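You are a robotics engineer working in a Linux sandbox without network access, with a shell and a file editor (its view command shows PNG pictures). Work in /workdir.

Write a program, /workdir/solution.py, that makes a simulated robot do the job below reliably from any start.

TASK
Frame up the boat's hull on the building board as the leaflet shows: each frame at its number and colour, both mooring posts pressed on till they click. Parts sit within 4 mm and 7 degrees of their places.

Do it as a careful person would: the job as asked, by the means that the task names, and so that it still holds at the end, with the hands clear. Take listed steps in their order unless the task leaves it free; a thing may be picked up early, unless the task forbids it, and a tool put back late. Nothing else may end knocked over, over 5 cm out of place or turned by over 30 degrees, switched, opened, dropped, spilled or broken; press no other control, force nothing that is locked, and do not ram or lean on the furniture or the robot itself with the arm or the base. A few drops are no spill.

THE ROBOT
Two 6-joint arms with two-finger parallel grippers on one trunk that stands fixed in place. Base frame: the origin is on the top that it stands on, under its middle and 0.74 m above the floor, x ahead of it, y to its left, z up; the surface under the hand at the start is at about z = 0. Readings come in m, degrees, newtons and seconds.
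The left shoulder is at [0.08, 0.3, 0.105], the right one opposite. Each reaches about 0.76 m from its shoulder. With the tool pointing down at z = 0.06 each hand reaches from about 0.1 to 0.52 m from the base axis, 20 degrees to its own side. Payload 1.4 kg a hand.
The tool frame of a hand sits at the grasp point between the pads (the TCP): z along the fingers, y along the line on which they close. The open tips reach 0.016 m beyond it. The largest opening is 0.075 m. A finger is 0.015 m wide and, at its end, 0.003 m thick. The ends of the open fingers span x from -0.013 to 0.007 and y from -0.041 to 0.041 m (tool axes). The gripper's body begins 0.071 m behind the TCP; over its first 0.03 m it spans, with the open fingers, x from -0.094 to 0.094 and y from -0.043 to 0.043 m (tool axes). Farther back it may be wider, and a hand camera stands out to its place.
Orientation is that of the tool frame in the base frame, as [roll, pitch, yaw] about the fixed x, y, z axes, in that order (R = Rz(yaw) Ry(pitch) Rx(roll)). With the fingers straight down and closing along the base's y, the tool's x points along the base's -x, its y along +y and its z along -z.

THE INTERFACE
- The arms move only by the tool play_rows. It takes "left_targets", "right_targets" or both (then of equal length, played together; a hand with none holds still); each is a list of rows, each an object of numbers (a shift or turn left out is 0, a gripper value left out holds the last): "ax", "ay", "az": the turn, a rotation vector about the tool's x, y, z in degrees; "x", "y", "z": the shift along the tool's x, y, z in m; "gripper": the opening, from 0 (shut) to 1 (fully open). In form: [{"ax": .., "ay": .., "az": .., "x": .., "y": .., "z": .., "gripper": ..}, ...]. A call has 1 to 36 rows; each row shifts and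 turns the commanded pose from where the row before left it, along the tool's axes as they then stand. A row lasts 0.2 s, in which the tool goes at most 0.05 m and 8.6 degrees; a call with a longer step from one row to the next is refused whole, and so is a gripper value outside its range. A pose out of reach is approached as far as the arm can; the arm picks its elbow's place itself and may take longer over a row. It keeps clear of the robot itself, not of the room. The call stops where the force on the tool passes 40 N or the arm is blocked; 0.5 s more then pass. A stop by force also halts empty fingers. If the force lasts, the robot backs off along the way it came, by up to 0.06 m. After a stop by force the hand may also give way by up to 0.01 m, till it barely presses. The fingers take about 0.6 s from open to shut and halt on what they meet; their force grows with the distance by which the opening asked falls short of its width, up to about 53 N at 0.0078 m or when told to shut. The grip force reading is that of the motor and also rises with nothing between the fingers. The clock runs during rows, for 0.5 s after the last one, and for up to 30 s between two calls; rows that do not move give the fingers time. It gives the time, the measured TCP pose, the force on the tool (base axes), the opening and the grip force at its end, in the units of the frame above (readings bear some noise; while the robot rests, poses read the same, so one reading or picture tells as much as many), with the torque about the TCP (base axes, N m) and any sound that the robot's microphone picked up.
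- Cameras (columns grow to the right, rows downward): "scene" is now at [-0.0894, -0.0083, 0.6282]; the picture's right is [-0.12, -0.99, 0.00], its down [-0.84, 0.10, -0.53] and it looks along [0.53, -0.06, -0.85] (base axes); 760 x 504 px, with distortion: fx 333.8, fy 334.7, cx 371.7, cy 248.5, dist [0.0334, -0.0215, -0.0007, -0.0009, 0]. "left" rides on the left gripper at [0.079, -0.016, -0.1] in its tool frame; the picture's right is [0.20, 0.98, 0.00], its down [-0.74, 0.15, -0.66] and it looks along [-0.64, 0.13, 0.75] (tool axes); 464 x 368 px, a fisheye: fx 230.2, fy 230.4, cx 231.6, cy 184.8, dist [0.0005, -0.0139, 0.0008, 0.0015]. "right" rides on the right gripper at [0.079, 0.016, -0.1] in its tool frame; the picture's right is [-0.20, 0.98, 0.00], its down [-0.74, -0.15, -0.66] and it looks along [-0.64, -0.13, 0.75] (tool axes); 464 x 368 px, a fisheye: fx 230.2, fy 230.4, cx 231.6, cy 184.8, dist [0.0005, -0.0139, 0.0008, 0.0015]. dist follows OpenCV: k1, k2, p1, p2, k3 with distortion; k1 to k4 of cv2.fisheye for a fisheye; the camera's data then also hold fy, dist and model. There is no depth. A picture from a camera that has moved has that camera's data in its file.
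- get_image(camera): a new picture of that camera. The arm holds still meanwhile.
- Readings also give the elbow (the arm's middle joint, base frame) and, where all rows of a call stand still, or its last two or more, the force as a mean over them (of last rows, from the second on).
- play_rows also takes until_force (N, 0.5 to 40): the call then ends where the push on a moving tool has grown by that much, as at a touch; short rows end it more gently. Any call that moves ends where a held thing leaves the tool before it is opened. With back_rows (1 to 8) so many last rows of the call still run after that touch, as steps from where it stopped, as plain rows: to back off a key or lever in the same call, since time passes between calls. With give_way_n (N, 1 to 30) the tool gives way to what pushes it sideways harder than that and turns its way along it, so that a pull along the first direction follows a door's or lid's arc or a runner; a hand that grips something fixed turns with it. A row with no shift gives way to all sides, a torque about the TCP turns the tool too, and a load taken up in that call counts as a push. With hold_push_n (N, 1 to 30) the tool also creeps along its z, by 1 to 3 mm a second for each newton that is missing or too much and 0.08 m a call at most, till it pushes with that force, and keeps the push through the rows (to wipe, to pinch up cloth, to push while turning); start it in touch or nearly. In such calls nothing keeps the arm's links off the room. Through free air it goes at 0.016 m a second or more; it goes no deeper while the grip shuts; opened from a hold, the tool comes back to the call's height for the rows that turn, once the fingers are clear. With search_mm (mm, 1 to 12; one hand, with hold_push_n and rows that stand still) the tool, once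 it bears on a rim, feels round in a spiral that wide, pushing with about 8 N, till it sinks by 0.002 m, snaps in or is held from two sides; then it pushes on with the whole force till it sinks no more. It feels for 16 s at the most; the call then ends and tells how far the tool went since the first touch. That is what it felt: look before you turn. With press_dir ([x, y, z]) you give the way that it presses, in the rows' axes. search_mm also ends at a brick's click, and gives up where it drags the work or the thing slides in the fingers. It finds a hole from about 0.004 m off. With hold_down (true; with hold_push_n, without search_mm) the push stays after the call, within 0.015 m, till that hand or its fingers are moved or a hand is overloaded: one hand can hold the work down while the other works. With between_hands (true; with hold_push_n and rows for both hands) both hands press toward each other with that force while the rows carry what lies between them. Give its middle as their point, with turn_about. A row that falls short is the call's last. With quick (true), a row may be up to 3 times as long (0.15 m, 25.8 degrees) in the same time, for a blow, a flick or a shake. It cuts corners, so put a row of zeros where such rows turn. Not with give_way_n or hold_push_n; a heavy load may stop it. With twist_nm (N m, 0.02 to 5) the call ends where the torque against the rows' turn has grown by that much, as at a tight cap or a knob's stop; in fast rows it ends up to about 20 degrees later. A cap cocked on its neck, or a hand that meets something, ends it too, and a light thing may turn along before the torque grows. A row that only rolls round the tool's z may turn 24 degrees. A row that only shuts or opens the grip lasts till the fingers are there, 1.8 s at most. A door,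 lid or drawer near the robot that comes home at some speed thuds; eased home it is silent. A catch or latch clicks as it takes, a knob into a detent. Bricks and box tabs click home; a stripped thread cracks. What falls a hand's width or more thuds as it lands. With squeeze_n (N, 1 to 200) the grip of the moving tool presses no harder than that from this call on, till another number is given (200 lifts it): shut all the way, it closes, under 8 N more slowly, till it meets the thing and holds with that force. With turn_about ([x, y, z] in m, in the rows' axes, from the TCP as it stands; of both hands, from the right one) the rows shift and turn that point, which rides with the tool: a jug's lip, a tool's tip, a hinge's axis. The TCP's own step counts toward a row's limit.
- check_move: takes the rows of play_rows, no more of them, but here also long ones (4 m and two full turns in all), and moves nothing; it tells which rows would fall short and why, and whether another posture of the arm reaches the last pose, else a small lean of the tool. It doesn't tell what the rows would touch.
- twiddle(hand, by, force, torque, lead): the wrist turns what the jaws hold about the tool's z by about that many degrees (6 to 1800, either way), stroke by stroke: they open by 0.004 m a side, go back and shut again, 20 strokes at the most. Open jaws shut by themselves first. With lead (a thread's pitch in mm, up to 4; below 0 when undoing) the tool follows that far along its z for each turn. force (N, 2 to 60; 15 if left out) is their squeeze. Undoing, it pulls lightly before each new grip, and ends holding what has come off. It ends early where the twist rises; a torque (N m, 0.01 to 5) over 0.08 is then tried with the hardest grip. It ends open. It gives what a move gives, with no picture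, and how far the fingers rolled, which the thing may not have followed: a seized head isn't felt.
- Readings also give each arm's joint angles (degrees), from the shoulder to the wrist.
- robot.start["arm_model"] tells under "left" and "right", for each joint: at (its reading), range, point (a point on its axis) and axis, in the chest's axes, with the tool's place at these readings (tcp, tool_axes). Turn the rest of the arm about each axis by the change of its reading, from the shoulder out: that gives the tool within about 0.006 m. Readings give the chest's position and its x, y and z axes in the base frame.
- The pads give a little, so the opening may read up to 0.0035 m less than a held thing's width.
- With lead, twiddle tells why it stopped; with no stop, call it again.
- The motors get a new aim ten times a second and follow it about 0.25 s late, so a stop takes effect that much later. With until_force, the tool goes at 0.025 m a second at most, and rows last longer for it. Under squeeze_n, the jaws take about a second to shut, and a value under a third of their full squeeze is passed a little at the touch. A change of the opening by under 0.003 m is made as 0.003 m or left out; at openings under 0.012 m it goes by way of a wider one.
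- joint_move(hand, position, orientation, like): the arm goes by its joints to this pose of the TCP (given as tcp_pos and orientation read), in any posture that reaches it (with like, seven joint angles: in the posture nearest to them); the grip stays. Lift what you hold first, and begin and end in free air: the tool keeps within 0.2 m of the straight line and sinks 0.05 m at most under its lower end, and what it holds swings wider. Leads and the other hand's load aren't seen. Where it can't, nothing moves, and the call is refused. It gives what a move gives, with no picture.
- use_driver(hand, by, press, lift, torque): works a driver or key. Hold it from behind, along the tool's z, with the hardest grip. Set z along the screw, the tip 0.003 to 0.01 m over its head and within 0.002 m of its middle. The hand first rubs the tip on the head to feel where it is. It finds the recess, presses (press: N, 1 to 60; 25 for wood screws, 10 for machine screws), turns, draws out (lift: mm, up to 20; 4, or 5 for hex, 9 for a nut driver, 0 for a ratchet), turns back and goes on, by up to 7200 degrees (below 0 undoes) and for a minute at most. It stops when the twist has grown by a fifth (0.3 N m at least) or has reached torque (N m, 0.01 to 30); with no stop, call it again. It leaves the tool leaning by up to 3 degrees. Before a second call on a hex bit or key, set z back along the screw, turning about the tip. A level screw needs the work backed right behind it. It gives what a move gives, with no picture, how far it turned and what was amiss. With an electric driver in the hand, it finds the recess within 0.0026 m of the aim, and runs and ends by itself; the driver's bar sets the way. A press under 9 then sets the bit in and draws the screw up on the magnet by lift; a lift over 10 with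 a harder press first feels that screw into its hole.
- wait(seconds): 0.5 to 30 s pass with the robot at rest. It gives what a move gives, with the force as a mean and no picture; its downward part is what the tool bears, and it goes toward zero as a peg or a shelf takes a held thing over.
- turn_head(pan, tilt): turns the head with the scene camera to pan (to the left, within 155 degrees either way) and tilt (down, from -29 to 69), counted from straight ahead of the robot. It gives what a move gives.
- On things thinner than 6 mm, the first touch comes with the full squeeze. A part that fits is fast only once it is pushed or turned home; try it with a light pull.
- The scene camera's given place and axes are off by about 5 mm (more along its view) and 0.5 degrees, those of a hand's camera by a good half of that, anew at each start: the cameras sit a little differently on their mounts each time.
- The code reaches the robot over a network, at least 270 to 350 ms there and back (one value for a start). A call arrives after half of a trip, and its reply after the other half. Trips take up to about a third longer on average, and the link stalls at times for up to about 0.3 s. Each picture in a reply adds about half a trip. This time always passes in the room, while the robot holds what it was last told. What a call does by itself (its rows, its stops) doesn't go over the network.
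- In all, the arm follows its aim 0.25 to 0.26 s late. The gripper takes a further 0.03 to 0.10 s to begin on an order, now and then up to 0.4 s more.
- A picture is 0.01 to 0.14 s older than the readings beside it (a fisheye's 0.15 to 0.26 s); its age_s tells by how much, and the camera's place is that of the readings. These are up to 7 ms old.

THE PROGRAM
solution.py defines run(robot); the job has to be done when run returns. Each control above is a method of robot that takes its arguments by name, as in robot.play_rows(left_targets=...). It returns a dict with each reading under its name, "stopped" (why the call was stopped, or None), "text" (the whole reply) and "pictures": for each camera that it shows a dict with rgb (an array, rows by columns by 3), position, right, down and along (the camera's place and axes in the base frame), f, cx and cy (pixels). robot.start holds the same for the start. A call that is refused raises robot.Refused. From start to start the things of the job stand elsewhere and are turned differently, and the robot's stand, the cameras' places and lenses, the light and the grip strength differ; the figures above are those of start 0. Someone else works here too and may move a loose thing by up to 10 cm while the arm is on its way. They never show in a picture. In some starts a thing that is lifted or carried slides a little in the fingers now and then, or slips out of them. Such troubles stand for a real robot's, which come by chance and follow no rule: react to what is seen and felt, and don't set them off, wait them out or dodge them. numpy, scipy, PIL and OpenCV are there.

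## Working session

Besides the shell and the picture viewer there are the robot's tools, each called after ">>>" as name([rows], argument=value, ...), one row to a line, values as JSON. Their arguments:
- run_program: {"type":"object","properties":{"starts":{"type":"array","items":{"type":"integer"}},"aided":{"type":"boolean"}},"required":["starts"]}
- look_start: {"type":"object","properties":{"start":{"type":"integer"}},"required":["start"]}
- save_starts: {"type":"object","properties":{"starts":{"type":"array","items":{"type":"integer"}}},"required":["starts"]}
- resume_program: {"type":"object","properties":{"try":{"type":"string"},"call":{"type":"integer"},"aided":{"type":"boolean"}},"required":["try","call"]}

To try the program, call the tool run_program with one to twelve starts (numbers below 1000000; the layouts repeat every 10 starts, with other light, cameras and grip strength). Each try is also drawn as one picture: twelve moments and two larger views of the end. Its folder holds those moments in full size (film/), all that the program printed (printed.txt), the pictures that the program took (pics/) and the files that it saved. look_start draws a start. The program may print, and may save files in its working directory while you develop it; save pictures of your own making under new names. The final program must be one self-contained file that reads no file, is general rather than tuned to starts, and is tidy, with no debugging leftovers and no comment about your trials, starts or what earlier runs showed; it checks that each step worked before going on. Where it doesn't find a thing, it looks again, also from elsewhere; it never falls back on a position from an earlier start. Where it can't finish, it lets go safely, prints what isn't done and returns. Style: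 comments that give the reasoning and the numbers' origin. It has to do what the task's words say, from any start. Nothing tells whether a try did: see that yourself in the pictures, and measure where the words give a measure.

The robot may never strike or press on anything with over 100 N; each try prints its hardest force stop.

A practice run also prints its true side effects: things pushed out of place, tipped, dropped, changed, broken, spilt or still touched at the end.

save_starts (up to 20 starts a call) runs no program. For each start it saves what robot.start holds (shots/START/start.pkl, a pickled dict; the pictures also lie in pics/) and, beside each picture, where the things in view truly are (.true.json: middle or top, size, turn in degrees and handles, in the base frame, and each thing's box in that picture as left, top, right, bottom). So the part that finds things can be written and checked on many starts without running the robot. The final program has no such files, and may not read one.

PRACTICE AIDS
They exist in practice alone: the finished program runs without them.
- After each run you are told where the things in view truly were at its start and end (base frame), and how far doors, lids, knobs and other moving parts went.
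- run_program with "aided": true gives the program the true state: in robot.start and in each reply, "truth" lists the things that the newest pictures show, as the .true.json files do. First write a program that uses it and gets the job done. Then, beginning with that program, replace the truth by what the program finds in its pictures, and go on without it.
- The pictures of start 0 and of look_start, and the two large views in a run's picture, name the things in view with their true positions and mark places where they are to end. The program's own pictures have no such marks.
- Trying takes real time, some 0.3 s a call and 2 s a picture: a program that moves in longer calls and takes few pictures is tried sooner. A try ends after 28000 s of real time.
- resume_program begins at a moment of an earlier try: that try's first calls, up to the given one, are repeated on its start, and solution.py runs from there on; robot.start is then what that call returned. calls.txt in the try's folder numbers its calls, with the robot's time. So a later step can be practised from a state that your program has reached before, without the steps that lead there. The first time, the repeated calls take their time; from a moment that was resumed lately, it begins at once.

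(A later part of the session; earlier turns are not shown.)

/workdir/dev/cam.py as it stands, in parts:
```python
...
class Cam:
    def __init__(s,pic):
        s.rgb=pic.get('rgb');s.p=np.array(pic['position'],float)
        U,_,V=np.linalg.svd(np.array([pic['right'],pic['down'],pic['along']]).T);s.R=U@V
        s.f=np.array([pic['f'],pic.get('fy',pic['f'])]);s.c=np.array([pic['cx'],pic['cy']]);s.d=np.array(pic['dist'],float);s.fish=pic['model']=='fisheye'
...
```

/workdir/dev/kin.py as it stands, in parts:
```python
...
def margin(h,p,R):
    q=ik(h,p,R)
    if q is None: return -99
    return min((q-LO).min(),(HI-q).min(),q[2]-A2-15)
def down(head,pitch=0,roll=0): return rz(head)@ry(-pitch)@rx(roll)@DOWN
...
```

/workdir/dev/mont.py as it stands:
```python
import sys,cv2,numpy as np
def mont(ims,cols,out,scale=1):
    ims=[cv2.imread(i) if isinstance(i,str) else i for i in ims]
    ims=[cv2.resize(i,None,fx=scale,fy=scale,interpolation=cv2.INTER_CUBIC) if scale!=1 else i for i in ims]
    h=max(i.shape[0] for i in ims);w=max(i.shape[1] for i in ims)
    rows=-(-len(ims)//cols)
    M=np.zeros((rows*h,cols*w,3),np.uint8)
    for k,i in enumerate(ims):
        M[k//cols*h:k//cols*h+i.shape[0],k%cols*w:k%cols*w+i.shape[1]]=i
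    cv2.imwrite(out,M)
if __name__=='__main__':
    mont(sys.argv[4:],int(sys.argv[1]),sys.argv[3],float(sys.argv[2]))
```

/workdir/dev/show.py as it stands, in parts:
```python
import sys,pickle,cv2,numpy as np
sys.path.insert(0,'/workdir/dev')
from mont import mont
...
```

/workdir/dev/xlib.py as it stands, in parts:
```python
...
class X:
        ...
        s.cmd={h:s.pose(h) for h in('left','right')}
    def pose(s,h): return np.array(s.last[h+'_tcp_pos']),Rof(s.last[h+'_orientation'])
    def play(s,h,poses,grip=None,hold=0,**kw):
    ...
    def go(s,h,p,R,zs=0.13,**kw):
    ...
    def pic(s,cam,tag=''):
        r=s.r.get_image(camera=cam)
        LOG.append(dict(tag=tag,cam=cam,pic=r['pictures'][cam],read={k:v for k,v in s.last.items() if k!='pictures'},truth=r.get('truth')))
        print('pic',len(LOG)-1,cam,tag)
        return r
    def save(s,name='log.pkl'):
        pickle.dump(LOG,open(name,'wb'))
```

View /workdir/tmp/a.png

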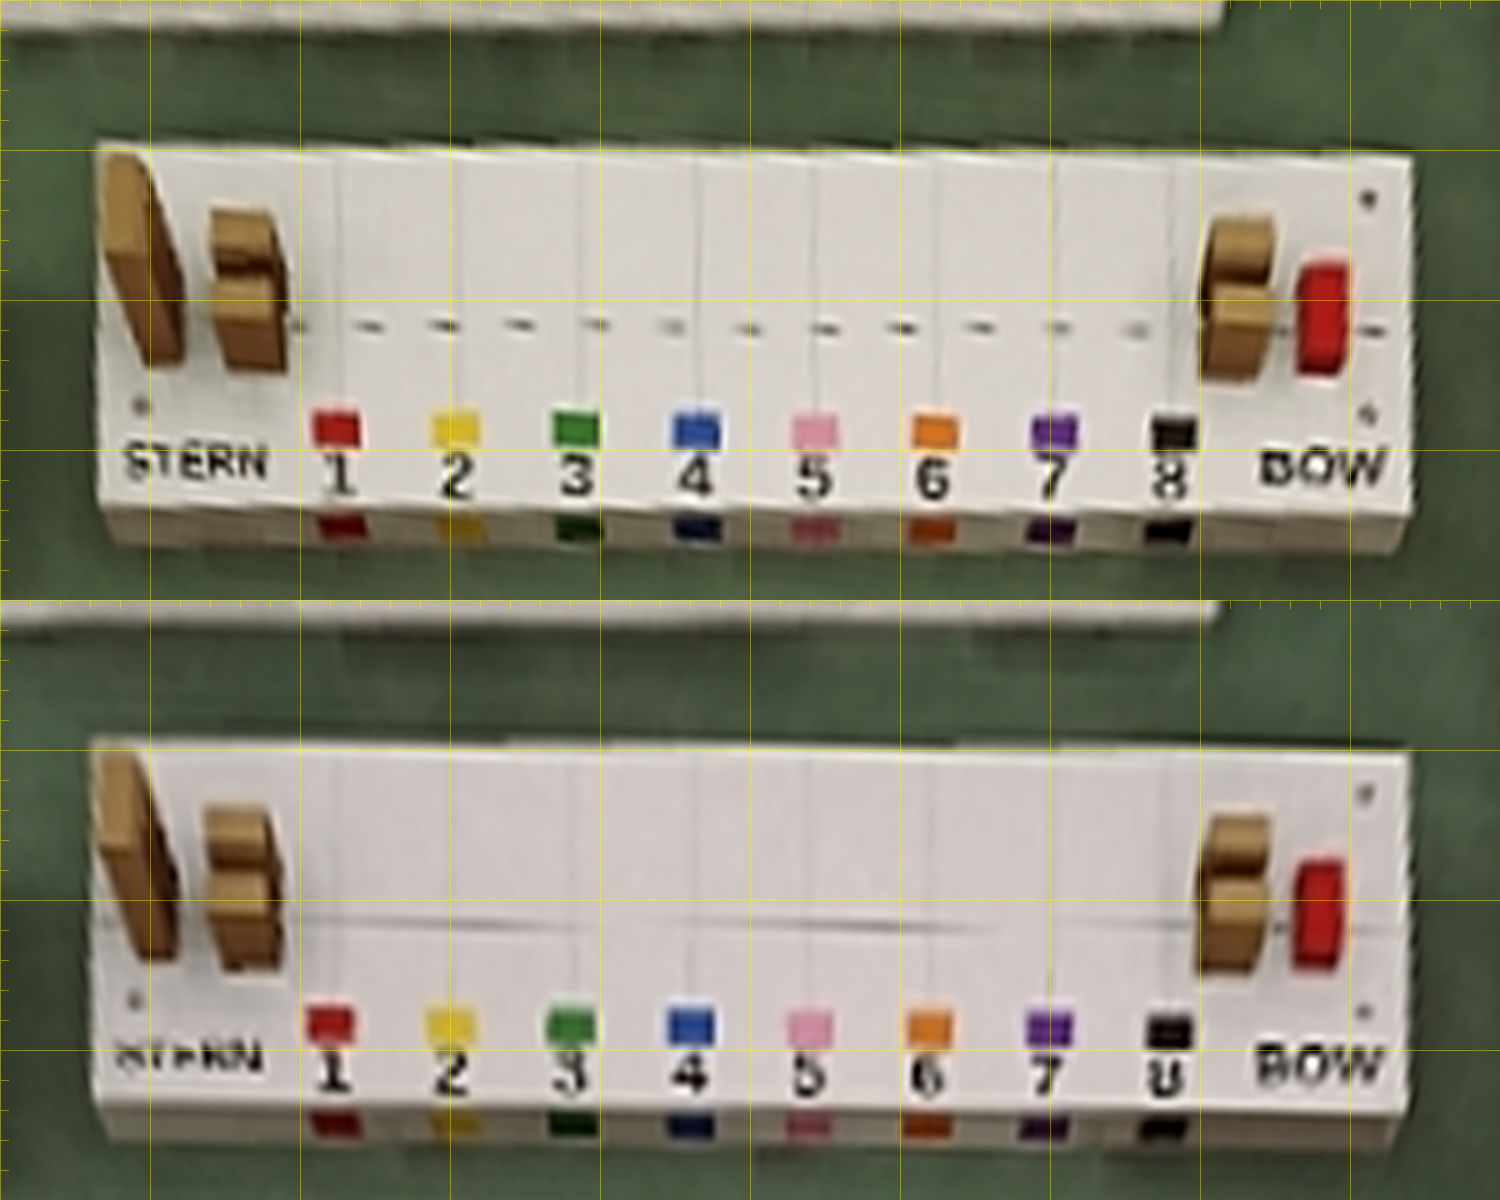

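```bash
mkdir -p /workdir/src; cd /workdir/src; cat > a_base.py <<'EOF'
import cv2
import numpy as np
from scipy.spatial.transform import Rotation

# ---------------------------------------------------------------- poses
# Lengths are in mm and angles in degrees, except at the robot's interface.
# A pose is a 4 x 4 matrix; a "step" is (x, y, z, turn about x, y, z).

DEG = np.pi / 180
UP = np.array([0.0, 0.0, 1.0])


def turn(vector):
    """Rotation matrix of a rotation vector."""
    return cv2.Rodrigues(np.asarray(vector, float) * DEG)[0]


def turn_of(matrix):
    """Rotation vector of a rotation matrix."""
    return Rotation.from_matrix(matrix[:3, :3]).as_rotvec(degrees=True)


def pose(x=0.0, y=0.0, z=0.0, ax=0.0, ay=0.0, az=0.0):
    result = np.eye(4)
    result[:3, :3] = turn([ax, ay, az])
    result[:3, 3] = x, y, z
    return result


def step_of(matrix):
    return np.concatenate([matrix[:3, 3], turn_of(matrix)])


def inv(matrix):
    result = np.eye(4)
    result[:3, :3] = matrix[:3, :3].T
    result[:3, 3] = -matrix[:3, :3].T @ matrix[:3, 3]
    return result


def apply(matrix, points):
    return np.asarray(points, float) @ matrix[:3, :3].T + matrix[:3, 3]


def shifted(matrix, offset):
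    """The same pose, moved along the outer frame's axes."""
    result = matrix.copy()
    result[:3, 3] += offset
    return result


def yaw_of(matrix):
    return np.arctan2(matrix[1, 0], matrix[0, 0]) / DEG


def unit(vectors):
    return vectors / (np.linalg.norm(vectors, axis=-1, keepdims=True) + 1e-12)


def norm(vector):
    return float(np.linalg.norm(vector))


EOF
cat > c_vision.py <<'EOF'
# ---------------------------------------------------------------- seeing
# Every thing is a small 3D model.  Its pose is found by laying the model's edges
# on the picture's edges, which is good to a fraction of a pixel.

class Node:
    """A frame whose pose (in its parent, or the room) is known to within `sigma`."""

    def __init__(self, local, sigma=None, parent=None, shape=None, name=""):
        self.parent, self.shape, self.name = parent, shape, name
        self.expect(local, sigma)

    def expect(self, local, sigma=None):
        self.local, self.prior = local.copy(), local.copy()
        if sigma is not None:
            self.sigma = np.array(sigma, float)

    def world(self):
        return self.local if self.parent is None else self.parent.world() @ self.local

    def chain(self):
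        return [self] + ([] if self.parent is None else self.parent.chain())


class View:
    """A picture with its lens, taken from the frame `node` (x right, y down, z along)."""

    def __init__(self, picture, node):
        self.node = node
        self.rgb = np.asarray(picture["rgb"], np.float32)
        self.focal = np.array([picture["f"], picture.get("fy", picture["f"])], float)
        self.centre = np.array([picture["cx"], picture["cy"]], float)
        self.dist = np.array(picture.get("dist", np.zeros(5)), float)
        self.fisheye = picture.get("model") == "fisheye"
        self.smooth = cv2.GaussianBlur(self.rgb, (0, 0), 0.6)
        self.size = np.array(self.rgb.shape[1::-1])

    def lens(self, points):
        """Pixels of points given in the camera's frame."""
        k = self.dist
        if self.fisheye:
            radius = np.hypot(points[..., 0], points[..., 1]) + 1e-9
            angle = np.arctan2(radius, points[..., 2])
            s = np.minimum(angle, 1.6) ** 2
            scale = angle * (1 + s * (k[0] + s * (k[1] + s * (k[2] + s * k[3])))) / radius
            return points[..., :2] * scale[..., None] * self.focal + self.centre
        depth = np.maximum(points[..., 2], 1e-3)
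        x, y = points[..., 0] / depth, points[..., 1] / depth
        s = np.minimum(x * x + y * y, 2.5)
        scale = 1 + s * (k[0] + s * (k[1] + s * k[4]))
        flat = np.stack([x * scale + 2 * k[2] * x * y + k[3] * (s + 2 * x * x),
                         y * scale + 2 * k[3] * x * y + k[2] * (s + 2 * y * y)], -1)
        return flat * self.focal + self.centre

    def project(self, points):
        return self.lens(apply(inv(self.node.world()), points))

    def rays(self, pixels):
        """Unit directions in the room of the given pixels (the lens undone by iteration)."""
        wanted = (np.asarray(pixels, float) - self.centre) / self.focal
        flat = wanted.copy()
        for _ in range(5):
            radius = np.linalg.norm(flat, axis=-1, keepdims=True) + 1e-9
            angle = radius if self.fisheye else np.arctan(radius)
            local = np.concatenate([flat * np.sin(angle) / radius, np.cos(angle)], -1)
            flat += wanted - (self.lens(local) - self.centre) / self.focal
        return local @ self.node.world()[:3, :3].T

    def on_level(self, pixels, height):
        rays, eye = self.rays(pixels), self.node.world()[:3, 3]
        return eye + rays * ((height - eye[2]) / np.minimum(rays[..., 2:], -1e-3))

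    def inside(self, pixels, rim=4):
        good = ((pixels > rim) & (pixels < self.size - 1 - rim)).all(-1)
        if self.fisheye:  # the image circle ends at 60 degrees
            good &= np.linalg.norm((pixels - self.centre) / self.focal, axis=-1) < 1.04 - rim / 230
        return good

    def sample(self, pixels, image=None):
        grid = pixels.astype(np.float32)
        return cv2.remap(self.smooth if image is None else image, grid[..., 0], grid[..., 1],
                         cv2.INTER_CUBIC, borderMode=cv2.BORDER_REPLICATE)


def cast(eye, rays, bodies):
    """What each ray meets first: its distance, the paint and the solid's identity."""
    depth = np.where(rays[:, 2] < 0, (eye[2] + 0.5) / np.maximum(-rays[:, 2], 1e-6), 1e6)
    paint = np.full(len(rays), PAINT_INDEX["table"])
    owner = np.zeros(len(rays), np.int64)
    for body in bodies:
        back = inv(body.world())
        start, way = apply(back, eye), rays @ back[:3, :3].T
        way = np.where(np.abs(way) < 1e-9, 1e-9, way)
        near, far = body.shape.bounds(start, way)
        some = np.nonzero((near < far) & (far > 0) & (near < depth))[0]
        if not len(some):
            continue
        for index, solid in enumerate(body.shape.solids):
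            hit = solid.hit(start, way[some])
            first = hit < depth[some]
            depth[some[first]] = hit[first]
            paint[some[first]] = solid.paint
            owner[some[first]] = id(body) + index
    return depth, paint, owner


def colour_match(one, other, paint_one, paint_other):
    """How well (0 to 1) the colours on an edge's two sides suit the paints expected there.

    Ratios of colours do not depend on the camera's cast, and hue ratios not on shade."""
    seen = np.log(one + 10) - np.log(other + 10)
    wanted = (PAINT_LOG[paint_one] - PAINT_LOG[paint_other])[:, None]
    seen_light, wanted_light = seen.mean(-1), wanted.mean(-1)
    seen_hue, wanted_hue = seen - seen_light[..., None], wanted - wanted_light[..., None]
    size = np.linalg.norm(wanted_hue, axis=-1)
    hue_error = np.linalg.norm(seen_hue - wanted_hue, axis=-1) / (0.13 + 0.55 * size)
    light_error = (seen_light - wanted_light) / (0.6 + 0.15 * np.abs(wanted_light))
    return np.exp(-0.5 * (hue_error ** 2 + light_error ** 2))


class Edges:
    """The model edges that one view should show, and the picture's edges near each."""

    def __init__(self, view, targets, bodies, reach, spacing=3.0):
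        self.view, self.targets = view, targets
        eye = view.node.world()[:3, 3]
        columns = [self.outline(index, body, eye, spacing) for index, body in enumerate(targets)]
        which, local, place, pixel, normal, owner, outer = map(np.concatenate, zip(*columns))
        distance = np.linalg.norm(place - eye, axis=1)
        keep = np.nonzero(cast(eye, unit(place - eye), bodies)[0] > distance - 0.2)[0]
        beside = [cast(eye, view.rays(pixel[keep] + side * 1.8 * normal[keep]), bodies) for side in (1, -1)]
        own = [hit[2] == owner[keep] for hit in beside]
        # An edge counts where its solid shows beside it and nothing nearer crowds it.
        crowded = [~mine & (hit[0] < distance[keep] - 12) for mine, hit in zip(own, beside)]
        good = np.where(outer[keep], own[0] != own[1], own[0] & own[1]) & ~crowded[0] & ~crowded[1]
        keep = keep[good]
        self.which, self.local = which[keep], local[keep]
        self.pixel, self.normal = pixel[keep], normal[keep]
        self.paints = [hit[1][good] for hit in beside]
        self.search(reach)

    def outline(self, index, body, eye, spacing):
        shape, frame, view = body.shape, body.world(), self.view
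        sight = apply(inv(frame), eye) - shape.points
        front = (shape.faces * sight[:, None]).sum(-1) > 0
        outer = front[:, 0] != front[:, 1]
        some = np.nonzero(outer | (front[:, 0] & shape.sharp))[0]
        place = apply(frame, shape.points[some])
        pixel = view.project(place)
        along = view.project(apply(frame, shape.points[some] + shape.along[some] * 0.1)) - pixel
        # Thin the points out to about one for every few pixels of edge.
        covered = np.cumsum(np.minimum(np.linalg.norm(along, axis=1) * 10 * shape.pitch[some] / spacing, 1))
        good = view.inside(pixel) & (np.diff(np.floor(covered), prepend=0) > 0)
        some, along = some[good], unit(along[good])
        probe = place[good] + shape.faces[some].sum(1) @ frame[:3, :3].T * 0.03
        return (np.full(len(some), index), shape.points[some], probe, pixel[good],
                along[:, ::-1] * [1, -1], id(body) + shape.solid[some], outer[some])

    def search(self, reach):
        """Rate every edge that the picture has within `reach` pixels across each model edge."""
        self.offsets = np.arange(-reach - 2, reach + 2.01, 0.5)
        self.place = self.quality = np.zeros((len(self.pixel), 1))
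        if not len(self.pixel):
            return
        line = self.pixel[:, None] + self.offsets[:, None] * self.normal[:, None]
        along = self.normal[:, None, ::-1] * [1, -1]
        colour = np.maximum(sum(self.view.sample(line + k * along) for k in (-1, 0, 1)) / 3, 0)
        slope = np.linalg.norm(colour[:, 2:] - colour[:, :-2], axis=-1)
        before, middle, after = slope[:, 2:-4], slope[:, 3:-3], slope[:, 4:-2]
        peak = (middle >= before) & (middle > after) & self.view.inside(line[:, 4:-4], 3)
        fine = 0.25 * (after - before) / np.maximum(2 * middle - before - after, 1e-6)
        match = colour_match(colour[:, 8:], colour[:, :-8], *self.paints)
        contrast = middle / (np.linalg.norm(colour[:, 4:-4], axis=-1) * 0.05 + 3)
        quality = peak * match * contrast ** 2 / (1 + contrast ** 2)
        quality[self.paints[0] == self.paints[1]] *= 0.6  # grain and shade look like such edges
        best = np.argsort(-quality, axis=1)[:, :2 + int(reach) // 2]
        self.place = np.take_along_axis(self.offsets[4:-4] + np.clip(fine, -0.3, 0.3), best, 1)
        self.quality = np.take_along_axis(quality, best, 1)

    def linearise(self, free):
        """How far each model edge has moved across itself, and its slope by each free step."""
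        place = np.zeros_like(self.local)
        for index, body in enumerate(self.targets):
            place[self.which == index] = apply(body.world(), self.local[self.which == index])
        pixel = self.view.project(place)
        slope = np.stack([((self.view.project(place + 0.01 * axis) - pixel) * self.normal).sum(1) * 100
                          for axis in np.eye(3)], 1)
        jacobian = np.zeros((len(place), 6 * len(free)))
        for k, node in enumerate(free):
            sign = np.array([node in body.chain() for body in self.targets], float)
            sign = sign[self.which] - (node in self.view.node.chain())
            frame = node.world()
            twist = np.cross(place - frame[:3, 3], slope) * DEG
            jacobian[:, 6 * k:6 * k + 6] = np.hstack([slope @ frame[:3, :3], twist @ frame[:3, :3]]) * sign[:, None]
        return ((pixel - self.pixel) * self.normal).sum(1), jacobian

    def agreement(self, moved, width):
        return self.quality * np.exp(-0.5 * ((self.place - moved[..., None]) / width) ** 2)


EDGE_NOISE = 1.2  # px; more than a single point's scatter, since neighbours err alike


def settle(sets, free, widths):
    """Gauss-Newton steps with each point drawn to the edges near it; returns the information."""
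    stiffness = np.concatenate([1 / node.sigma ** 2 for node in free])
    for width in widths:
        information = np.diag(stiffness)
        pull = -stiffness * np.concatenate([step_of(inv(node.prior) @ node.local) for node in free])
        for edges in sets:
            moved, jacobian = edges.linearise(free)
            share = edges.agreement(moved, width)
            share *= edges.quality.clip(0, 0.5) * 2 / (share.sum(1, keepdims=True) + 0.08)
            scaled = jacobian / max(EDGE_NOISE, width) ** 2
            information += scaled.T @ (jacobian * share.sum(1)[:, None])
            pull += scaled.T @ (share * (edges.place - moved[:, None])).sum(1)
        for node, step in zip(free, np.linalg.solve(information, pull).reshape(-1, 6)):
            node.local = node.local @ pose(*step)
    return information


def merit(sets, free, width=1.0):
    """The edges' agreement with the picture, less the price of leaving the expected poses."""
    total = sum(edges.agreement(edges.linearise([])[0], width).max(1).sum() for edges in sets)
    return total - sum(((step_of(inv(node.prior) @ node.local) / node.sigma) ** 2).sum() for node in free)


def fit(views, targets, bodies, free, reach=8, tries=3):
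    """Move the `free` nodes till the `targets` lie on the pictures; `bodies` may hide them."""
    sets = [Edges(view, targets, bodies, reach, 4.0) for view in views]
    if tries:
        # Draw poses from the uncertainty and start from the best, lest a wrong edge catch the model.
        sigma = np.concatenate([node.sigma for node in free])
        draws = np.random.default_rng(0).normal(size=(1200, len(sigma))) * np.linspace(0, 1.5, 1200)[:, None]
        score = -0.5 * (draws ** 2).sum(1)
        for edges in sets:
            table = np.stack([edges.agreement(np.full(len(edges.pixel), at), 1 + reach / 8).max(1)
                              for at in edges.offsets], 1)
            column = (edges.linearise(free)[1] @ (draws * sigma).T - edges.offsets[0]) * 2 + 0.5
            score += np.take_along_axis(table, column.astype(int).clip(0, table.shape[1] - 1), 1).sum(0)
        start, results = [node.local for node in free], []
        for index in [0, *np.argsort(-score)[:tries]]:
            for node, local, step in zip(free, start, (draws[index] * sigma).reshape(-1, 6)):
                node.local = local @ pose(*step)
            settle(sets, free, [1 + reach / 5, 1 + reach / 8, 2, 1.5, 1.2])
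            results.append((merit(sets, free), [node.local for node in free]))
        for node, local in zip(free, max(results, key=lambda result: result[0])[1]):
            node.local = local
    else:
        settle(sets, free, [2.5, 2, 1.5])
    for near, widths in ((5, [2, 1.5, 1.2]), (3, [1.2, 0.9, 0.8, 0.8])):
        sets = [Edges(view, targets, bodies, near) for view in views]
        information = settle(sets, free, widths)
    return Fit(sets, free, information)


class Fit:
    """The outcome of a fit: how well each target is borne out, and how sure each pose is."""

    def __init__(self, sets, free, information):
        self.sets, self.free = sets, free
        self.covariance = np.linalg.inv(information)
        self.which = np.concatenate([edges.which for edges in sets])
        self.agreed = np.concatenate([edges.agreement(edges.linearise([])[0], 1.0).max(1) for edges in sets])
        self.telling = np.concatenate([edges.paints[0] != edges.paints[1] for edges in sets])

    def support(self, *bodies):
        """Share of the bodies' edges between two paints that the picture shows, and their number."""
        mine = np.isin(self.which, [self.sets[0].targets.index(body) for body in bodies]) & self.telling
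        return float((self.agreed[mine] > 0.15).sum() / max(mine.sum(), 1)), int(mine.sum())

    def spread(self, node):
        k = 6 * self.free.index(node)
        return self.covariance[k:k + 6, k:k + 6]


EOF
cat > b_shape.py <<'EOF'
# ---------------------------------------------------------------- shapes

# Typical colours in the pictures.  Only their ratios are used.
PAINTS = dict(table=(88, 108, 76), white=(205, 198, 190), wood=(140, 100, 58), deck=(205, 175, 120),
              cedar=(135, 70, 42), brass=(150, 110, 35), hand=(38, 32, 32), lead=(75, 68, 68),
              copper=(140, 70, 25), navy=(40, 70, 135), red=(175, 28, 25), yellow=(215, 185, 35),
              green=(50, 125, 45), blue=(35, 75, 165), pink=(215, 135, 165), orange=(215, 115, 30),
              purple=(100, 40, 140), black=(35, 30, 32))
PAINT_INDEX = {name: index for index, name in enumerate(PAINTS)}
PAINT_LOG = np.log(np.array(list(PAINTS.values())) + 10.0)


def slab(start, way, low, high):
    """Distances at which rays enter and leave a box."""
    one, other = (low - start) / way, (high - start) / way
    return np.minimum(one, other).max(1), np.maximum(one, other).min(1)


class Solid:
    """An outline drawn out from `low` to `high` along one axis (0, 1, 2 for x, y, z)."""

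    def __init__(self, outline, axis, low, high, paint):
        self.outline, self.axis, self.paint = np.array(outline, float), axis, PAINT_INDEX[paint]
        self.plane = [k for k in range(3) if k != axis]
        self.sides = np.roll(self.outline, -1, 0) - self.outline
        self.low, self.high = self.lift(self.outline.min(0), low), self.lift(self.outline.max(0), high)
        self.is_box = len(self.outline) == 4 and not self.sides.prod(1).any()

    def lift(self, flat, level):
        return np.insert(np.asarray(flat, float), self.axis, level, -1)

    def hit(self, start, way):
        near, far = slab(start, way, self.low, self.high)
        result = np.where((near < far) & (near > 0), near, np.inf)
        some = np.nonzero(np.isfinite(result))[0]
        if self.is_box or not len(some):
            return result
        flat, corner = way[some][:, self.plane], self.outline - start[self.plane]
        cross = flat[:, :1] * self.sides[:, 1] - flat[:, 1:] * self.sides[:, 0] + 1e-15
        at = (corner[:, 0] * self.sides[:, 1] - corner[:, 1] * self.sides[:, 0]) / cross
        part = (corner[:, 0] * flat[:, 1:] - corner[:, 1] * flat[:, :1]) / cross
        ahead = (part >= 0) & (part < 1) & (at > near[some, None] - 1e-6)
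        wall = np.where(ahead & (at < far[some, None]), at, np.inf).min(1)
        result[some] = np.where(ahead.sum(1) % 2 == 1, near[some], wall)
        return result

    def edges(self):
        """Each edge's ends, the normals of its two faces, and whether it is a real corner."""
        area = (self.outline[:, 0] * self.sides[:, 1] - self.outline[:, 1] * self.sides[:, 0]).sum()
        walls = self.lift(unit(self.sides[:, ::-1] * [1, -1]) * np.sign(area), 0)
        lid, low, high = np.eye(3)[self.axis], self.low[self.axis], self.high[self.axis]
        for k, (corner, side) in enumerate(zip(self.outline, self.sides)):
            yield self.lift(corner, low), self.lift(corner + side, low), (walls[k], -lid), True
            yield self.lift(corner, high), self.lift(corner + side, high), (walls[k], lid), True
            yield self.lift(corner, low), self.lift(corner, high), (walls[k], walls[k - 1]), walls[k] @ walls[k - 1] < 0.8


class Shape:
    """Solids, with points every millimetre or so along their edges."""

    def __init__(self, solids):
        self.solids = solids
        self.low = np.min([solid.low for solid in solids], 0)
        self.high = np.max([solid.high for solid in solids], 0)
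        rows = []
        for index, solid in enumerate(solids):
            for one, other, faces, sharp in solid.edges():
                length = norm(other - one)
                count = int(length / 1.2)
                rows += [(one + (other - one) * (k + 0.5) / count, (other - one) / length, length / count,
                          faces, sharp, index) for k in range(count)]
        self.points, self.along, self.pitch, self.faces, self.sharp, self.solid = map(np.array, zip(*rows))

    def bounds(self, start, way):
        return slab(start, way, self.low, self.high)


def box(xs, ys, zs, paint):
    (x0, x1), (y0, y1) = sorted(xs), sorted(ys)
    return Solid([(x0, y0), (x1, y0), (x1, y1), (x0, y1)], 2, min(zs), max(zs), paint)


def rod(x, radius, low, high, paint):
    angles = np.arange(16) * np.pi / 8
    return Solid(np.stack([x + radius * np.cos(angles), radius * np.sin(angles)], 1), 2, low, high, paint)


def mirrored(half, axis):
    """A whole outline from its half, mirrored in the given coordinate."""
    flip = np.array([-1, 1] if axis == 0 else [1, -1])
    return list(half) + [tuple(flip * point) for point in np.array(half, float)[::-1] if point[axis]]


EOF
cd ..; cat > dev/dv.py <<'EOF'
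import sys,pickle,glob,os
sys.path.insert(0,'/workdir/dev')
for f in ['a_base','b_shape','c_vision']: exec(open(f'/workdir/src/{f}.py').read())
from mont import mont
np.set_printoptions(precision=2,suppress=True,linewidth=170)
def campose(pic):
    T=np.eye(4);U,_,V=np.linalg.svd(np.array([pic['right'],pic['down'],pic['along']]).T);T[:3,:3]=U@V;T[:3,3]=np.array(pic['position'])*1e3;return T
def toolpose(read,h):
    T=np.eye(4);T[:3,:3]=Rotation.from_euler('xyz',read[h+'_orientation'],degrees=True).as_matrix();T[:3,3]=np.array(read[h+'_tcp_pos'])*1e3;return T
def bright(rgb,g=0.75): return (255*(np.clip(rgb,0,255)[...,::-1]/255.)**g).astype(np.uint8)
def overlay(view,targets,bodies,sc=2,crop=None,label=''):
    im=cv2.resize(bright(view.rgb),None,fx=sc,fy=sc,interpolation=cv2.INTER_CUBIC)
    e=Edges(view,targets,bodies,3,2.5)
    a=e.agreement(np.zeros(len(e.pixel)),1.0).max(1)
    for p,q in zip(e.pixel,a):
        cv2.circle(im,tuple(np.round(((p+0.5)*sc-0.5)*16).astype(int)),14,(0,255,0) if q>0.15 else (0,0,255),-1,cv2.LINE_AA,4)
    if crop: im=im[:int(crop*sc)]
    cv2.putText(im,label,(5,18),0,0.55,(0,255,255),2)
    return im
def ortho(view,T,xs,ys,res=0.25,grid=10,g=0.75):
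    # picture of the x-y plane of frame T; x to the right, y up
    a,b=np.meshgrid(np.arange(xs[0],xs[1],res),np.arange(ys[1],ys[0],-res))
    px=view.project(apply(T,np.stack([a,b,0*a],-1)))
    im=bright(view.sample(px,view.rgb),g);im[~view.inside(px,0)]=0
    return gridded(im,xs,ys,res,grid)
def gridded(im,xs,ys,res,grid):
    o=im.copy()
    if grid:
        for x in np.arange(np.ceil(xs[0]/grid)*grid,xs[1],grid):
            k=int(round((x-xs[0])/res));cv2.line(o,(k,0),(k,o.shape[0]),(255,255,0),1)
        for y in np.arange(np.ceil(ys[0]/grid)*grid,ys[1],grid):
            k=int(round((ys[1]-y)/res));cv2.line(o,(0,k),(o.shape[1],k),(255,255,0),1)
        im=cv2.addWeighted(im,0.75,o,0.25,0)
        for x in np.arange(np.ceil(xs[0]/grid)*grid,xs[1],grid): cv2.putText(im,'%d'%x,(int((x-xs[0])/res)-8,12),0,0.38,(255,255,255),1)
        for y in np.arange(np.ceil(ys[0]/grid)*grid,ys[1],grid): cv2.putText(im,'%d'%y,(0,int((ys[1]-y)/res)+4),0,0.38,(255,255,255),1)
    return im
XZ=pose(ax=90)   # frame whose x,y are the parent's x,z
YZ=np.array([[0,0,1,0],[1,0,0,0],[0,1,0,0],[0,0,0,1.]])
def shapefit(make,P,names,sets_fn,free,iters=3):
    """make(P)->{body:[solids]}; fits the named params with the free nodes"""
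    def build(P):
        return {b:Shape(s) for b,s in make(P).items()}
    for it in range(iters):
        for b,s in build(P).items(): b.shape=s
        sets=sets_fn()
        # per-sample derivative of the local point by each param: via edge ends
        def ends(P):
            return {b:np.array([(e[0],e[1]) for so in s for e in so.edges()]) for b,s in make(P).items()}
        E0=ends(P);dE=[]
        for n in names:
            Q=dict(P);Q[n]+=0.01;E1=ends(Q);dE.append({b:(E1[b]-E0[b])/0.01 for b in E0})
        D=[]
        for e in sets:
            d=np.zeros((len(e.local),len(names),3))
            for i,b in enumerate(e.targets):
                if b not in E0: continue
                m=np.nonzero(e.which==i)[0]
                if not len(m): continue
                A=E0[b][:,0];V=E0[b][:,1]-A
                t=(((e.local[m][:,None]-A)*V).sum(-1)/(V*V).sum(-1)).clip(0,1)
                k=np.linalg.norm(A+t[...,None]*V-e.local[m][:,None],axis=-1).argmin(1);t=t[np.arange(len(m)),k][:,None]
                for j in range(len(names)): d[m,j]=dE[j][b][k,0]*(1-t)+dE[j][b][k,1]*t
            D.append(d)
        tot=np.zeros(len(names))
        for width in [2,1.5,1,0.8,0.8]:
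            st=np.concatenate([1/n.sigma**2 for n in free]+[np.full(len(names),1/3.**2)])
            H=np.diag(st);g=-st*np.concatenate([step_of(inv(n.prior)@n.local) for n in free]+[tot])
            for e,d in zip(sets,D):
                if not len(e.local): continue
                moved,J=e.linearise(free);Js=np.zeros((len(moved),len(names)));l0=e.local
                G=[]
                for ax in np.eye(3):
                    e.local=l0+0.01*ax;G.append((e.linearise([])[0]-moved)/0.01)
                e.local=l0;Js=(d*np.stack(G,1)[:,None]).sum(-1);J=np.hstack([J,Js])
                sh=e.agreement(moved,width);sh*=e.quality.clip(0,.5)*2/(sh.sum(1,keepdims=True)+0.08)
                H+=J.T@(J*sh.sum(1)[:,None]);g+=J.T@(sh*(e.place-moved[:,None])).sum(1)
            x=np.linalg.solve(H,g)
            for n,s in zip(free,x[:6*len(free)].reshape(-1,6)): n.local=n.local@pose(*s)
            dx=x[6*len(free):];tot+=dx
            for e,d in zip(sets,D): e.local=e.local+(d*dx[:,None]).sum(1)
        for n,v in zip(names,tot): P[n]+=v
    for b,s in build(P).items(): b.shape=s
    sd=np.sqrt(np.diag(np.linalg.inv(H)))[6*len(free):]
    print(', '.join(f'{n}={P[n]:.2f}({s:.2f})' for n,s in zip(names,sd)))
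    return P
COL=['red','yellow','green','blue','pink','orange','purple','black']
EOF
cat > dev/m_board.py <<'EOF'
from dv import *
import time
PB=dict(L=220,W=60,H=16,pw=8,p0=-28,p1=-40,s0=3,s1=14,b0=150,b1=170,c0=150,c1=170,bi=3.5,bo=16,bh=40,t0=-190,t1=-200,tw=15,th=60,r0=182,r1=194,rw=15,rh=26)
def board(P):
    g=type('P',(),P)
    S=[box((-g.L,g.L),(-g.W,g.W),(0,g.H),'white')]
    for k,c in enumerate(COL):
        x=-140+40*k
        S+=[box((x-g.pw,x+g.pw),(g.p0,g.p1),(g.H-0.5,g.H+0.1),c),box((x-g.pw,x+g.pw),(-g.W-0.1,-g.W+0.5),(g.s0,g.s1),c)]
    for s in(1,-1):
        S+=[box((-g.b0,-g.b1),(s*g.bi,s*g.bo),(g.H,g.bh),'wood'),box((g.c0,g.c1),(s*g.bi,s*g.bo),(g.H,g.bh),'wood')]
    S+=[box((g.t0,g.t1),(-g.tw,g.tw),(g.H,g.th),'wood'),box((g.r0,g.r1),(-g.rw,g.rw),(g.H,g.rh),'red')]
    return S
if __name__=='__main__':
    L=pickle.load(open('/workdir/runs/004_start4/log.pkl','rb'))
    B=Node(pose(492,-2,0,az=-90),[5,5,.01,.01,.01,1],shape=Shape(board(PB)))
    views=[];tools=[]
    for i in [0]+list(range(19,33)):
        e=L[i];C=campose(e['pic'])
        if i==0: t=Node(C,[3,3,4,.5,.5,.5]);v=View(e['pic'],t)
        else:
            T=toolpose(e['read'],e['cam']);t=Node(T,[6,6,6,3,3,3]);v=View(e['pic'],Node(inv(T)@C,parent=t))
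        t0=time.time()
        for r in (30,12): f=fit([v],[B],[B],[t],reach=r if i else 6)
        print(i,e['cam'],step_of(inv(t.prior)@t.local),f.support(B),time.time()-t0)
        views.append(v);tools.append(t)
    shapefit(lambda P:{B:board(P)},PB,list(PB),lambda:[Edges(v,[B],[B],6) for v in views],tools+[B],4)
    for t in tools: print(step_of(inv(t.prior)@t.local))
    print(step_of(B.local))
    mont([overlay(v,[B],[B],1.2,260) for v in views[1:13]],3,'/workdir/tmp/a.png')
EOF
cd dev; python3 m_board.py
```

```text
0 scene [-0.29 -1.08  0.14 -0.04  0.07 -0.24] (0.9628252788104089, 269) 0.09715461730957031
19 left [-1.17  0.51 -1.61  0.28 -2.24  0.66] (0.7739938080495357, 323) 0.12541937828063965
20 left [-2.04  1.28 -4.35  0.34 -2.42  0.59] (0.766016713091922, 359) 0.12328648567199707
21 left [-8.81  2.87  0.64 -1.94 -1.4   1.51] (0.6657963446475196, 383) 0.1271810531616211
22 left [-3.26  8.41  0.13 -2.75 -0.51  2.27] (0.7921348314606742, 356) 0.11063003540039062
23 left [ 4.34 -0.1  -4.46  1.78 -0.14 -0.01] (0.8320610687022901, 262) 0.10351300239562988
24 left [-0.81 -1.27 -3.16  1.28 -1.84  0.33] (0.9087136929460581, 482) 0.1617441177368164
25 left [-6.27  0.51  1.56 -1.01 -2.8   1.73] (0.7136038186157518, 419) 0.14111757278442383
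26 right [-3.22 -3.43  7.3  -1.06  0.36  4.34] (0.9447852760736196, 326) 0.10473847389221191
27 right [-2.21 -4.16  7.7  -0.7   0.6   4.33] (0.9430379746835443, 316) 0.10655498504638672
28 right [-0.32 -0.95  3.21 -0.48  0.56  4.58] (0.8497267759562842, 366) 0.1225736141204834
29 right [ 0.59  0.1   3.65  0.44 -0.23  4.28] (0.8630573248407644, 314) 0.1024320125579834
30 right [-6.27 -0.52 10.22 -0.19  0.91  4.59] (0.944206008583691, 233) 0.08558869361877441
31 right [-2.31 -2.95  8.2   0.17  0.53  4.47] (0.9387755102040817, 441) 0.14919018745422363
32 right [ 1.49 -3.18  5.27 -0.45  0.12  4.36] (0.9170616113744076, 422) 0.13628602027893066
L=219.94(0.23), W=59.98(0.12), H=16.92(0.10), pw=7.92(0.09), p0=-28.93(0.10), p1=-40.65(0.32), s0=3.16(0.13), s1=13.91(3.00), b0=156.09(0.15), b1=175.82(0.18), c0=148.14(0.16), c1=168.07(0.18), bi=4.20(0.10), bo=16.80(0.07), bh=38.93(0.12), t0=-190.76(0.19), t1=-203.75(0.20), tw=14.81(0.07), th=58.76(0.16), r0=181.33(0.22), r1=196.00(0.22), rw=14.95(0.13), rh=25.63(0.19)
[-0.26  0.33 -2.76 -0.01 -0.04 -0.49]
[ 1.92  2.56 -2.55  0.56 -2.79  0.52]
[ 0.11  3.03 -6.4   0.34 -2.49  0.33]
[-2.4   3.   -2.31 -2.33 -2.02  1.4 ]
[-2.04  5.7  -1.93 -2.96 -0.45  2.08]
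[ 5.14  3.79 -4.84  1.92 -0.8  -0.61]
[ 1.13 -0.23 -5.14  0.81 -2.06 -0.03]
[-2.78  0.6  -2.12 -1.32 -2.78  1.27]
[-1.49 -0.32  5.69 -0.58 -0.12  4.21]
[-1.13 -1.68  6.28 -0.54  0.31  4.18]
[-0.24  1.13  2.78 -0.22  0.05  4.14]
[ 0.17  1.04  2.93  0.42 -0.37  3.9 ]
[-3.6   0.26  7.62 -0.21  0.47  4.41]
[-0.89 -1.94  6.7  -0.16  0.31  4.15]
[ 1.06  0.27  4.77 -0.16 -0.08  4.02]
[490.3   -0.56   0.    -0.    -0.   -89.73]
```

View /workdir/tmp/a.png

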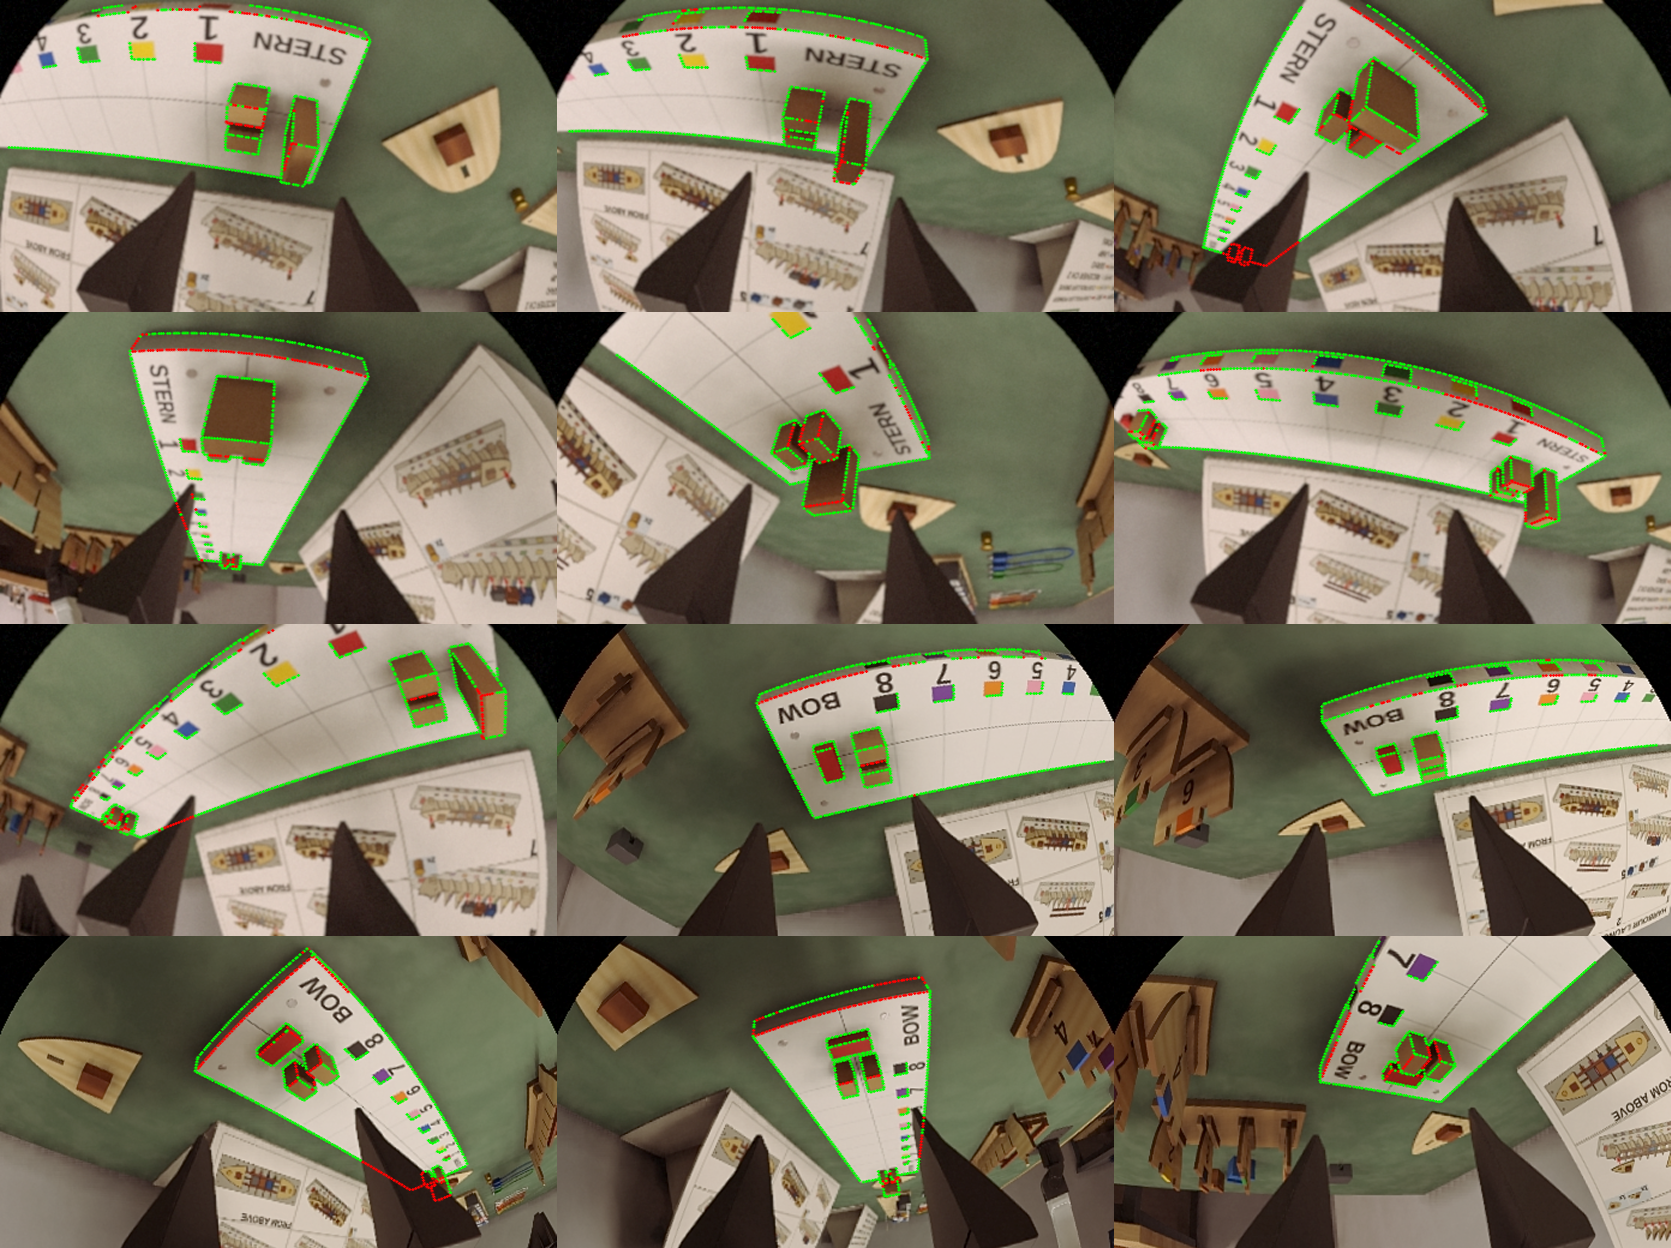

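```bash
cd /workdir/dev; cat > t4.py <<'EOF'
from dv import *
for s in range(20):
    d=pickle.load(open(f'../shots/{s}/start.pkl','rb'));o=[]
    for c in ['left','right','scene']:
        g=d['pictures'][c]['rgb'].astype(np.float32).mean(2)
        a=np.hypot(cv2.Sobel(g,-1,1,0),cv2.Sobel(g,-1,0,1));gb=cv2.GaussianBlur(g,(0,0),1.5);b=np.hypot(cv2.Sobel(gb,-1,1,0),cv2.Sobel(gb,-1,0,1))
        m=np.zeros(g.shape,bool);m[20:300,70:390]=1;m&=b>np.percentile(b[m],97)
        n=np.median(np.abs(g-cv2.medianBlur(g,5))[60:200,100:360]+0.0)
        o.append('%s sharp %.2f noise %.2f mean %3.0f'%(c,np.percentile(a[m]/b[m],60),np.abs(g-cv2.GaussianBlur(g,(0,0),1))[b<np.percentile(b,40)].mean(),g[20:300,70:390].mean()))
    print(s,' | '.join(o))
EOF
python3 t4.py
```

```text
0 left sharp 1.75 noise 0.49 mean  84 | right sharp 1.82 noise 0.94 mean  61 | scene sharp 2.16 noise 1.20 mean 106
1 left sharp 1.53 noise 0.56 mean  73 | right sharp 1.87 noise 0.69 mean  55 | scene sharp 1.84 noise 1.06 mean  89
2 left sharp 1.53 noise 0.60 mean  77 | right sharp 1.70 noise 0.84 mean  73 | scene sharp 1.85 noise 0.70 mean 109
3 left sharp 1.67 noise 0.64 mean  78 | right sharp 1.57 noise 1.31 mean  62 | scene sharp 2.19 noise 0.54 mean 115
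4 left sharp 1.52 noise 0.69 mean  73 | right sharp 1.92 noise 0.47 mean  62 | scene sharp 2.13 noise 0.51 mean 118
5 left sharp 1.51 noise 0.38 mean  78 | right sharp 1.58 noise 1.34 mean  68 | scene sharp 1.87 noise 0.68 mean 112
6 left sharp 1.60 noise 0.52 mean  76 | right sharp 1.80 noise 0.56 mean  58 | scene sharp 1.99 noise 0.62 mean 117
7 left sharp 1.88 noise 0.55 mean  53 | right sharp 1.62 noise 1.36 mean  53 | scene sharp 2.18 noise 0.44 mean 108
8 left sharp 1.73 noise 0.46 mean  77 | right sharp 1.71 noise 1.32 mean  68 | scene sharp 1.82 noise 1.29 mean 140
9 left sharp 1.99 noise 1.32 mean  72 | right sharp 1.48 noise 0.71 mean  74 | scene sharp 2.12 noise 0.53 mean 107
10 left sharp 1.55 noise 0.94 mean  91 | right sharp 1.80 noise 0.58 mean  60 | scene sharp 1.87 noise 1.09 mean 118
11 left sharp 1.68 noise 0.56 mean  65 | right sharp 1.85 noise 0.70 mean  57 | scene sharp 2.19 noise 1.01 mean 103
12 left sharp 1.93 noise 1.49 mean 107 | right sharp 1.85 noise 1.07 mean  71 | scene sharp 1.83 noise 1.16 mean 131
13 left sharp 1.48 noise 0.88 mean  69 | right sharp 1.58 noise 0.37 mean  55 | scene sharp 1.98 noise 0.72 mean 129
14 left sharp 1.92 noise 0.58 mean  97 | right sharp 1.79 noise 1.04 mean  71 | scene sharp 2.17 noise 0.65 mean 117
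15 left sharp 1.76 noise 0.91 mean  94 | right sharp 1.60 noise 0.42 mean  86 | scene sharp 2.19 noise 1.23 mean 143
16 left sharp 1.93 noise 0.68 mean  66 | right sharp 1.96 noise 0.46 mean  57 | scene sharp 1.95 noise 0.55 mean  99
17 left sharp 1.81 noise 1.06 mean  87 | right sharp 1.51 noise 0.79 mean  54 | scene sharp 1.95 noise 0.95 mean 104
18 left sharp 1.61 noise 0.35 mean  49 | right sharp 1.74 noise 0.41 mean  55 | scene sharp 1.82 noise 0.53 mean 107
19 left sharp 1.81 noise 0.81 mean  85 | right sharp 1.75 noise 0.51 mean  58 | scene sharp 2.17 noise 0.86 mean 123
```

```bash
cd /workdir; cat > dev/e3.py <<'EOF'
def run(robot):
    x=X(robot)
    rng=np.random.default_rng(1)
    try:
        x.pic('scene')
        for y in [0.385,0.3,0.2,0.1,0.04]:
            x.view('left',[0.274,y,0.05],0,35,0.14,off=10,tag='keel',zmin=0.11)
        for y in [0.38,0.2,0.06]:
            x.view('left',[0.274,y,0.05],0,0,0.15,tag='keeltop',zmin=0.115)
        x.view('left',[0.274,0.03,0.06],-90,15,0.15,tag='keelbow',zmin=0.12)
        x.view('left',[0.274,0.03,0.06],-135,25,0.15,tag='keelbow',zmin=0.12)
        x.view('left',[0.24,0.1,0.02],-90,5,0.13,tag='keelbow',zmin=0.08)
        x.view('left',[0.24,0.33,0.02],-90,25,0.13,tag='keelstern',zmin=0.11)
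        x.view('left',[0.274,0.38,0.06],90,15,0.15,tag='keelstern',zmin=0.12)
        x.view('left',[0.274,0.38,0.06],45,25,0.15,tag='keelstern',zmin=0.12)
        for hd,pt in [(60,10),(0,5),(0,35),(-60,20)]:
            x.view('left',[0.493,0.331,0.01],hd,pt,0.13,tag='after',zmin=0.045)
        for hd,pt in [(60,20),(0,0),(20,40)]:
            x.view('left',[0.41,0.41,0.01],hd,pt,0.12,tag='post',zmin=0.045)
        for hd,pt in [(0,15),(0,35),(-60,20),(-90,20),(50,30)]:
            x.view('left',[0.49,0.17,0.03],hd,pt,0.14,tag='bstern',zmin=0.08)
        x.go('left',[0.46,0.08,0.05],down(-45,15))
        for g in [1,0.6,0.3,0.1,0]:
            x.line('left',[0.46,0.08,0.05],grip=g,hold=5);x.pic('left','finger')
        x.line('left',[0.46,0.08,0.1],down(-45,20),grip=1)
        for p,hd,pt in [([0.6,0.17,0.17],-10,45),([0.6,0.12,0.13],-30,40)]:
            x.go('left',p,down(hd,pt),hold=1);x.pic('left','leaflet')
        n=0
        while n<22:
            T=[0.49,rng.uniform(-0.05,0.2),0.02];hd=rng.uniform(-120,70);pt=rng.uniform(-5,45);R=down(hd,pt,rng.uniform(-20,20))
            p=np.array([rng.uniform(0.3,0.55),rng.uniform(-0.05,0.35),rng.uniform(0.12,0.2)])
            c=p+R@[0.079,-0.016,-0.1];v=np.array(T)-c;v/=np.linalg.norm(v)
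            if margin('left',p,R)<4 or v@R@[-0.4,0.1,0.91]<0.85 or c[2]<0.13: continue
            x.go('left',p,R,hold=1);x.pic('left','cal');n+=1
        x.go('left',[0.3,0.4,0.15],down(20,10))
        for hd,pt in [(0,15),(0,35),(60,20),(90,10),(-50,30)]:
            x.view('right',[0.49,-0.17,0.03],hd,pt,0.15,tag='bbow',zmin=0.10)
        x.go('right',[0.46,-0.08,0.05],down(45,15))
        for g in [1,0.6,0.3,0.1,0]:
            x.line('right',[0.46,-0.08,0.05],grip=g,hold=5);x.pic('right','finger')
        x.line('right',[0.46,-0.08,0.1],down(45,20),grip=1)
        for p,hd,pt in [([0.6,-0.1,0.17],10,45),([0.6,-0.08,0.12],20,35)]:
            x.go('right',p,down(hd,pt),hold=1);x.pic('right','leaflet')
        for hd,pt in [(0,22),(-30,35),(30,35)]:
            x.view('right',[0.614,-0.318,0.01],hd,pt,0.14,tag='fore',zmin=0.04)
        n=0
        while n<22:
            T=[0.49,-rng.uniform(-0.05,0.2),0.02];hd=-rng.uniform(-120,70);pt=rng.uniform(-5,45);R=down(hd,pt,rng.uniform(-20,20))
            p=np.array([rng.uniform(0.3,0.55),-rng.uniform(-0.05,0.35),rng.uniform(0.12,0.2)])
            c=p+R@[0.079,0.016,-0.1];v=np.array(T)-c;v/=np.linalg.norm(v)
            if margin('right',p,R)<4 or v@R@[-0.4,-0.1,0.91]<0.85 or c[2]<0.13: continue
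            x.go('right',p,R,hold=1);x.pic('right','cal');n+=1
        # the left camera looks at the right hand
        x.go('left',[0.33,0.13,0.17],down(-90,55),hold=1)
        for hd,g in [(0,1),(0,0.2),(45,0.2),(90,0.2),(90,1),(-60,1)]:
            x.go('right',[0.33,-0.05,0.09],down(hd,0),grip=g,hold=4,zs=0.09);x.pic('left','hand')
        x.pic('scene','hand')
    finally: x.save()
EOF
(sed '/^if __name__/,$d' dev/kin.py; cat dev/xlib.py dev/e3.py) > solution.py
```

```text
(no output)
```

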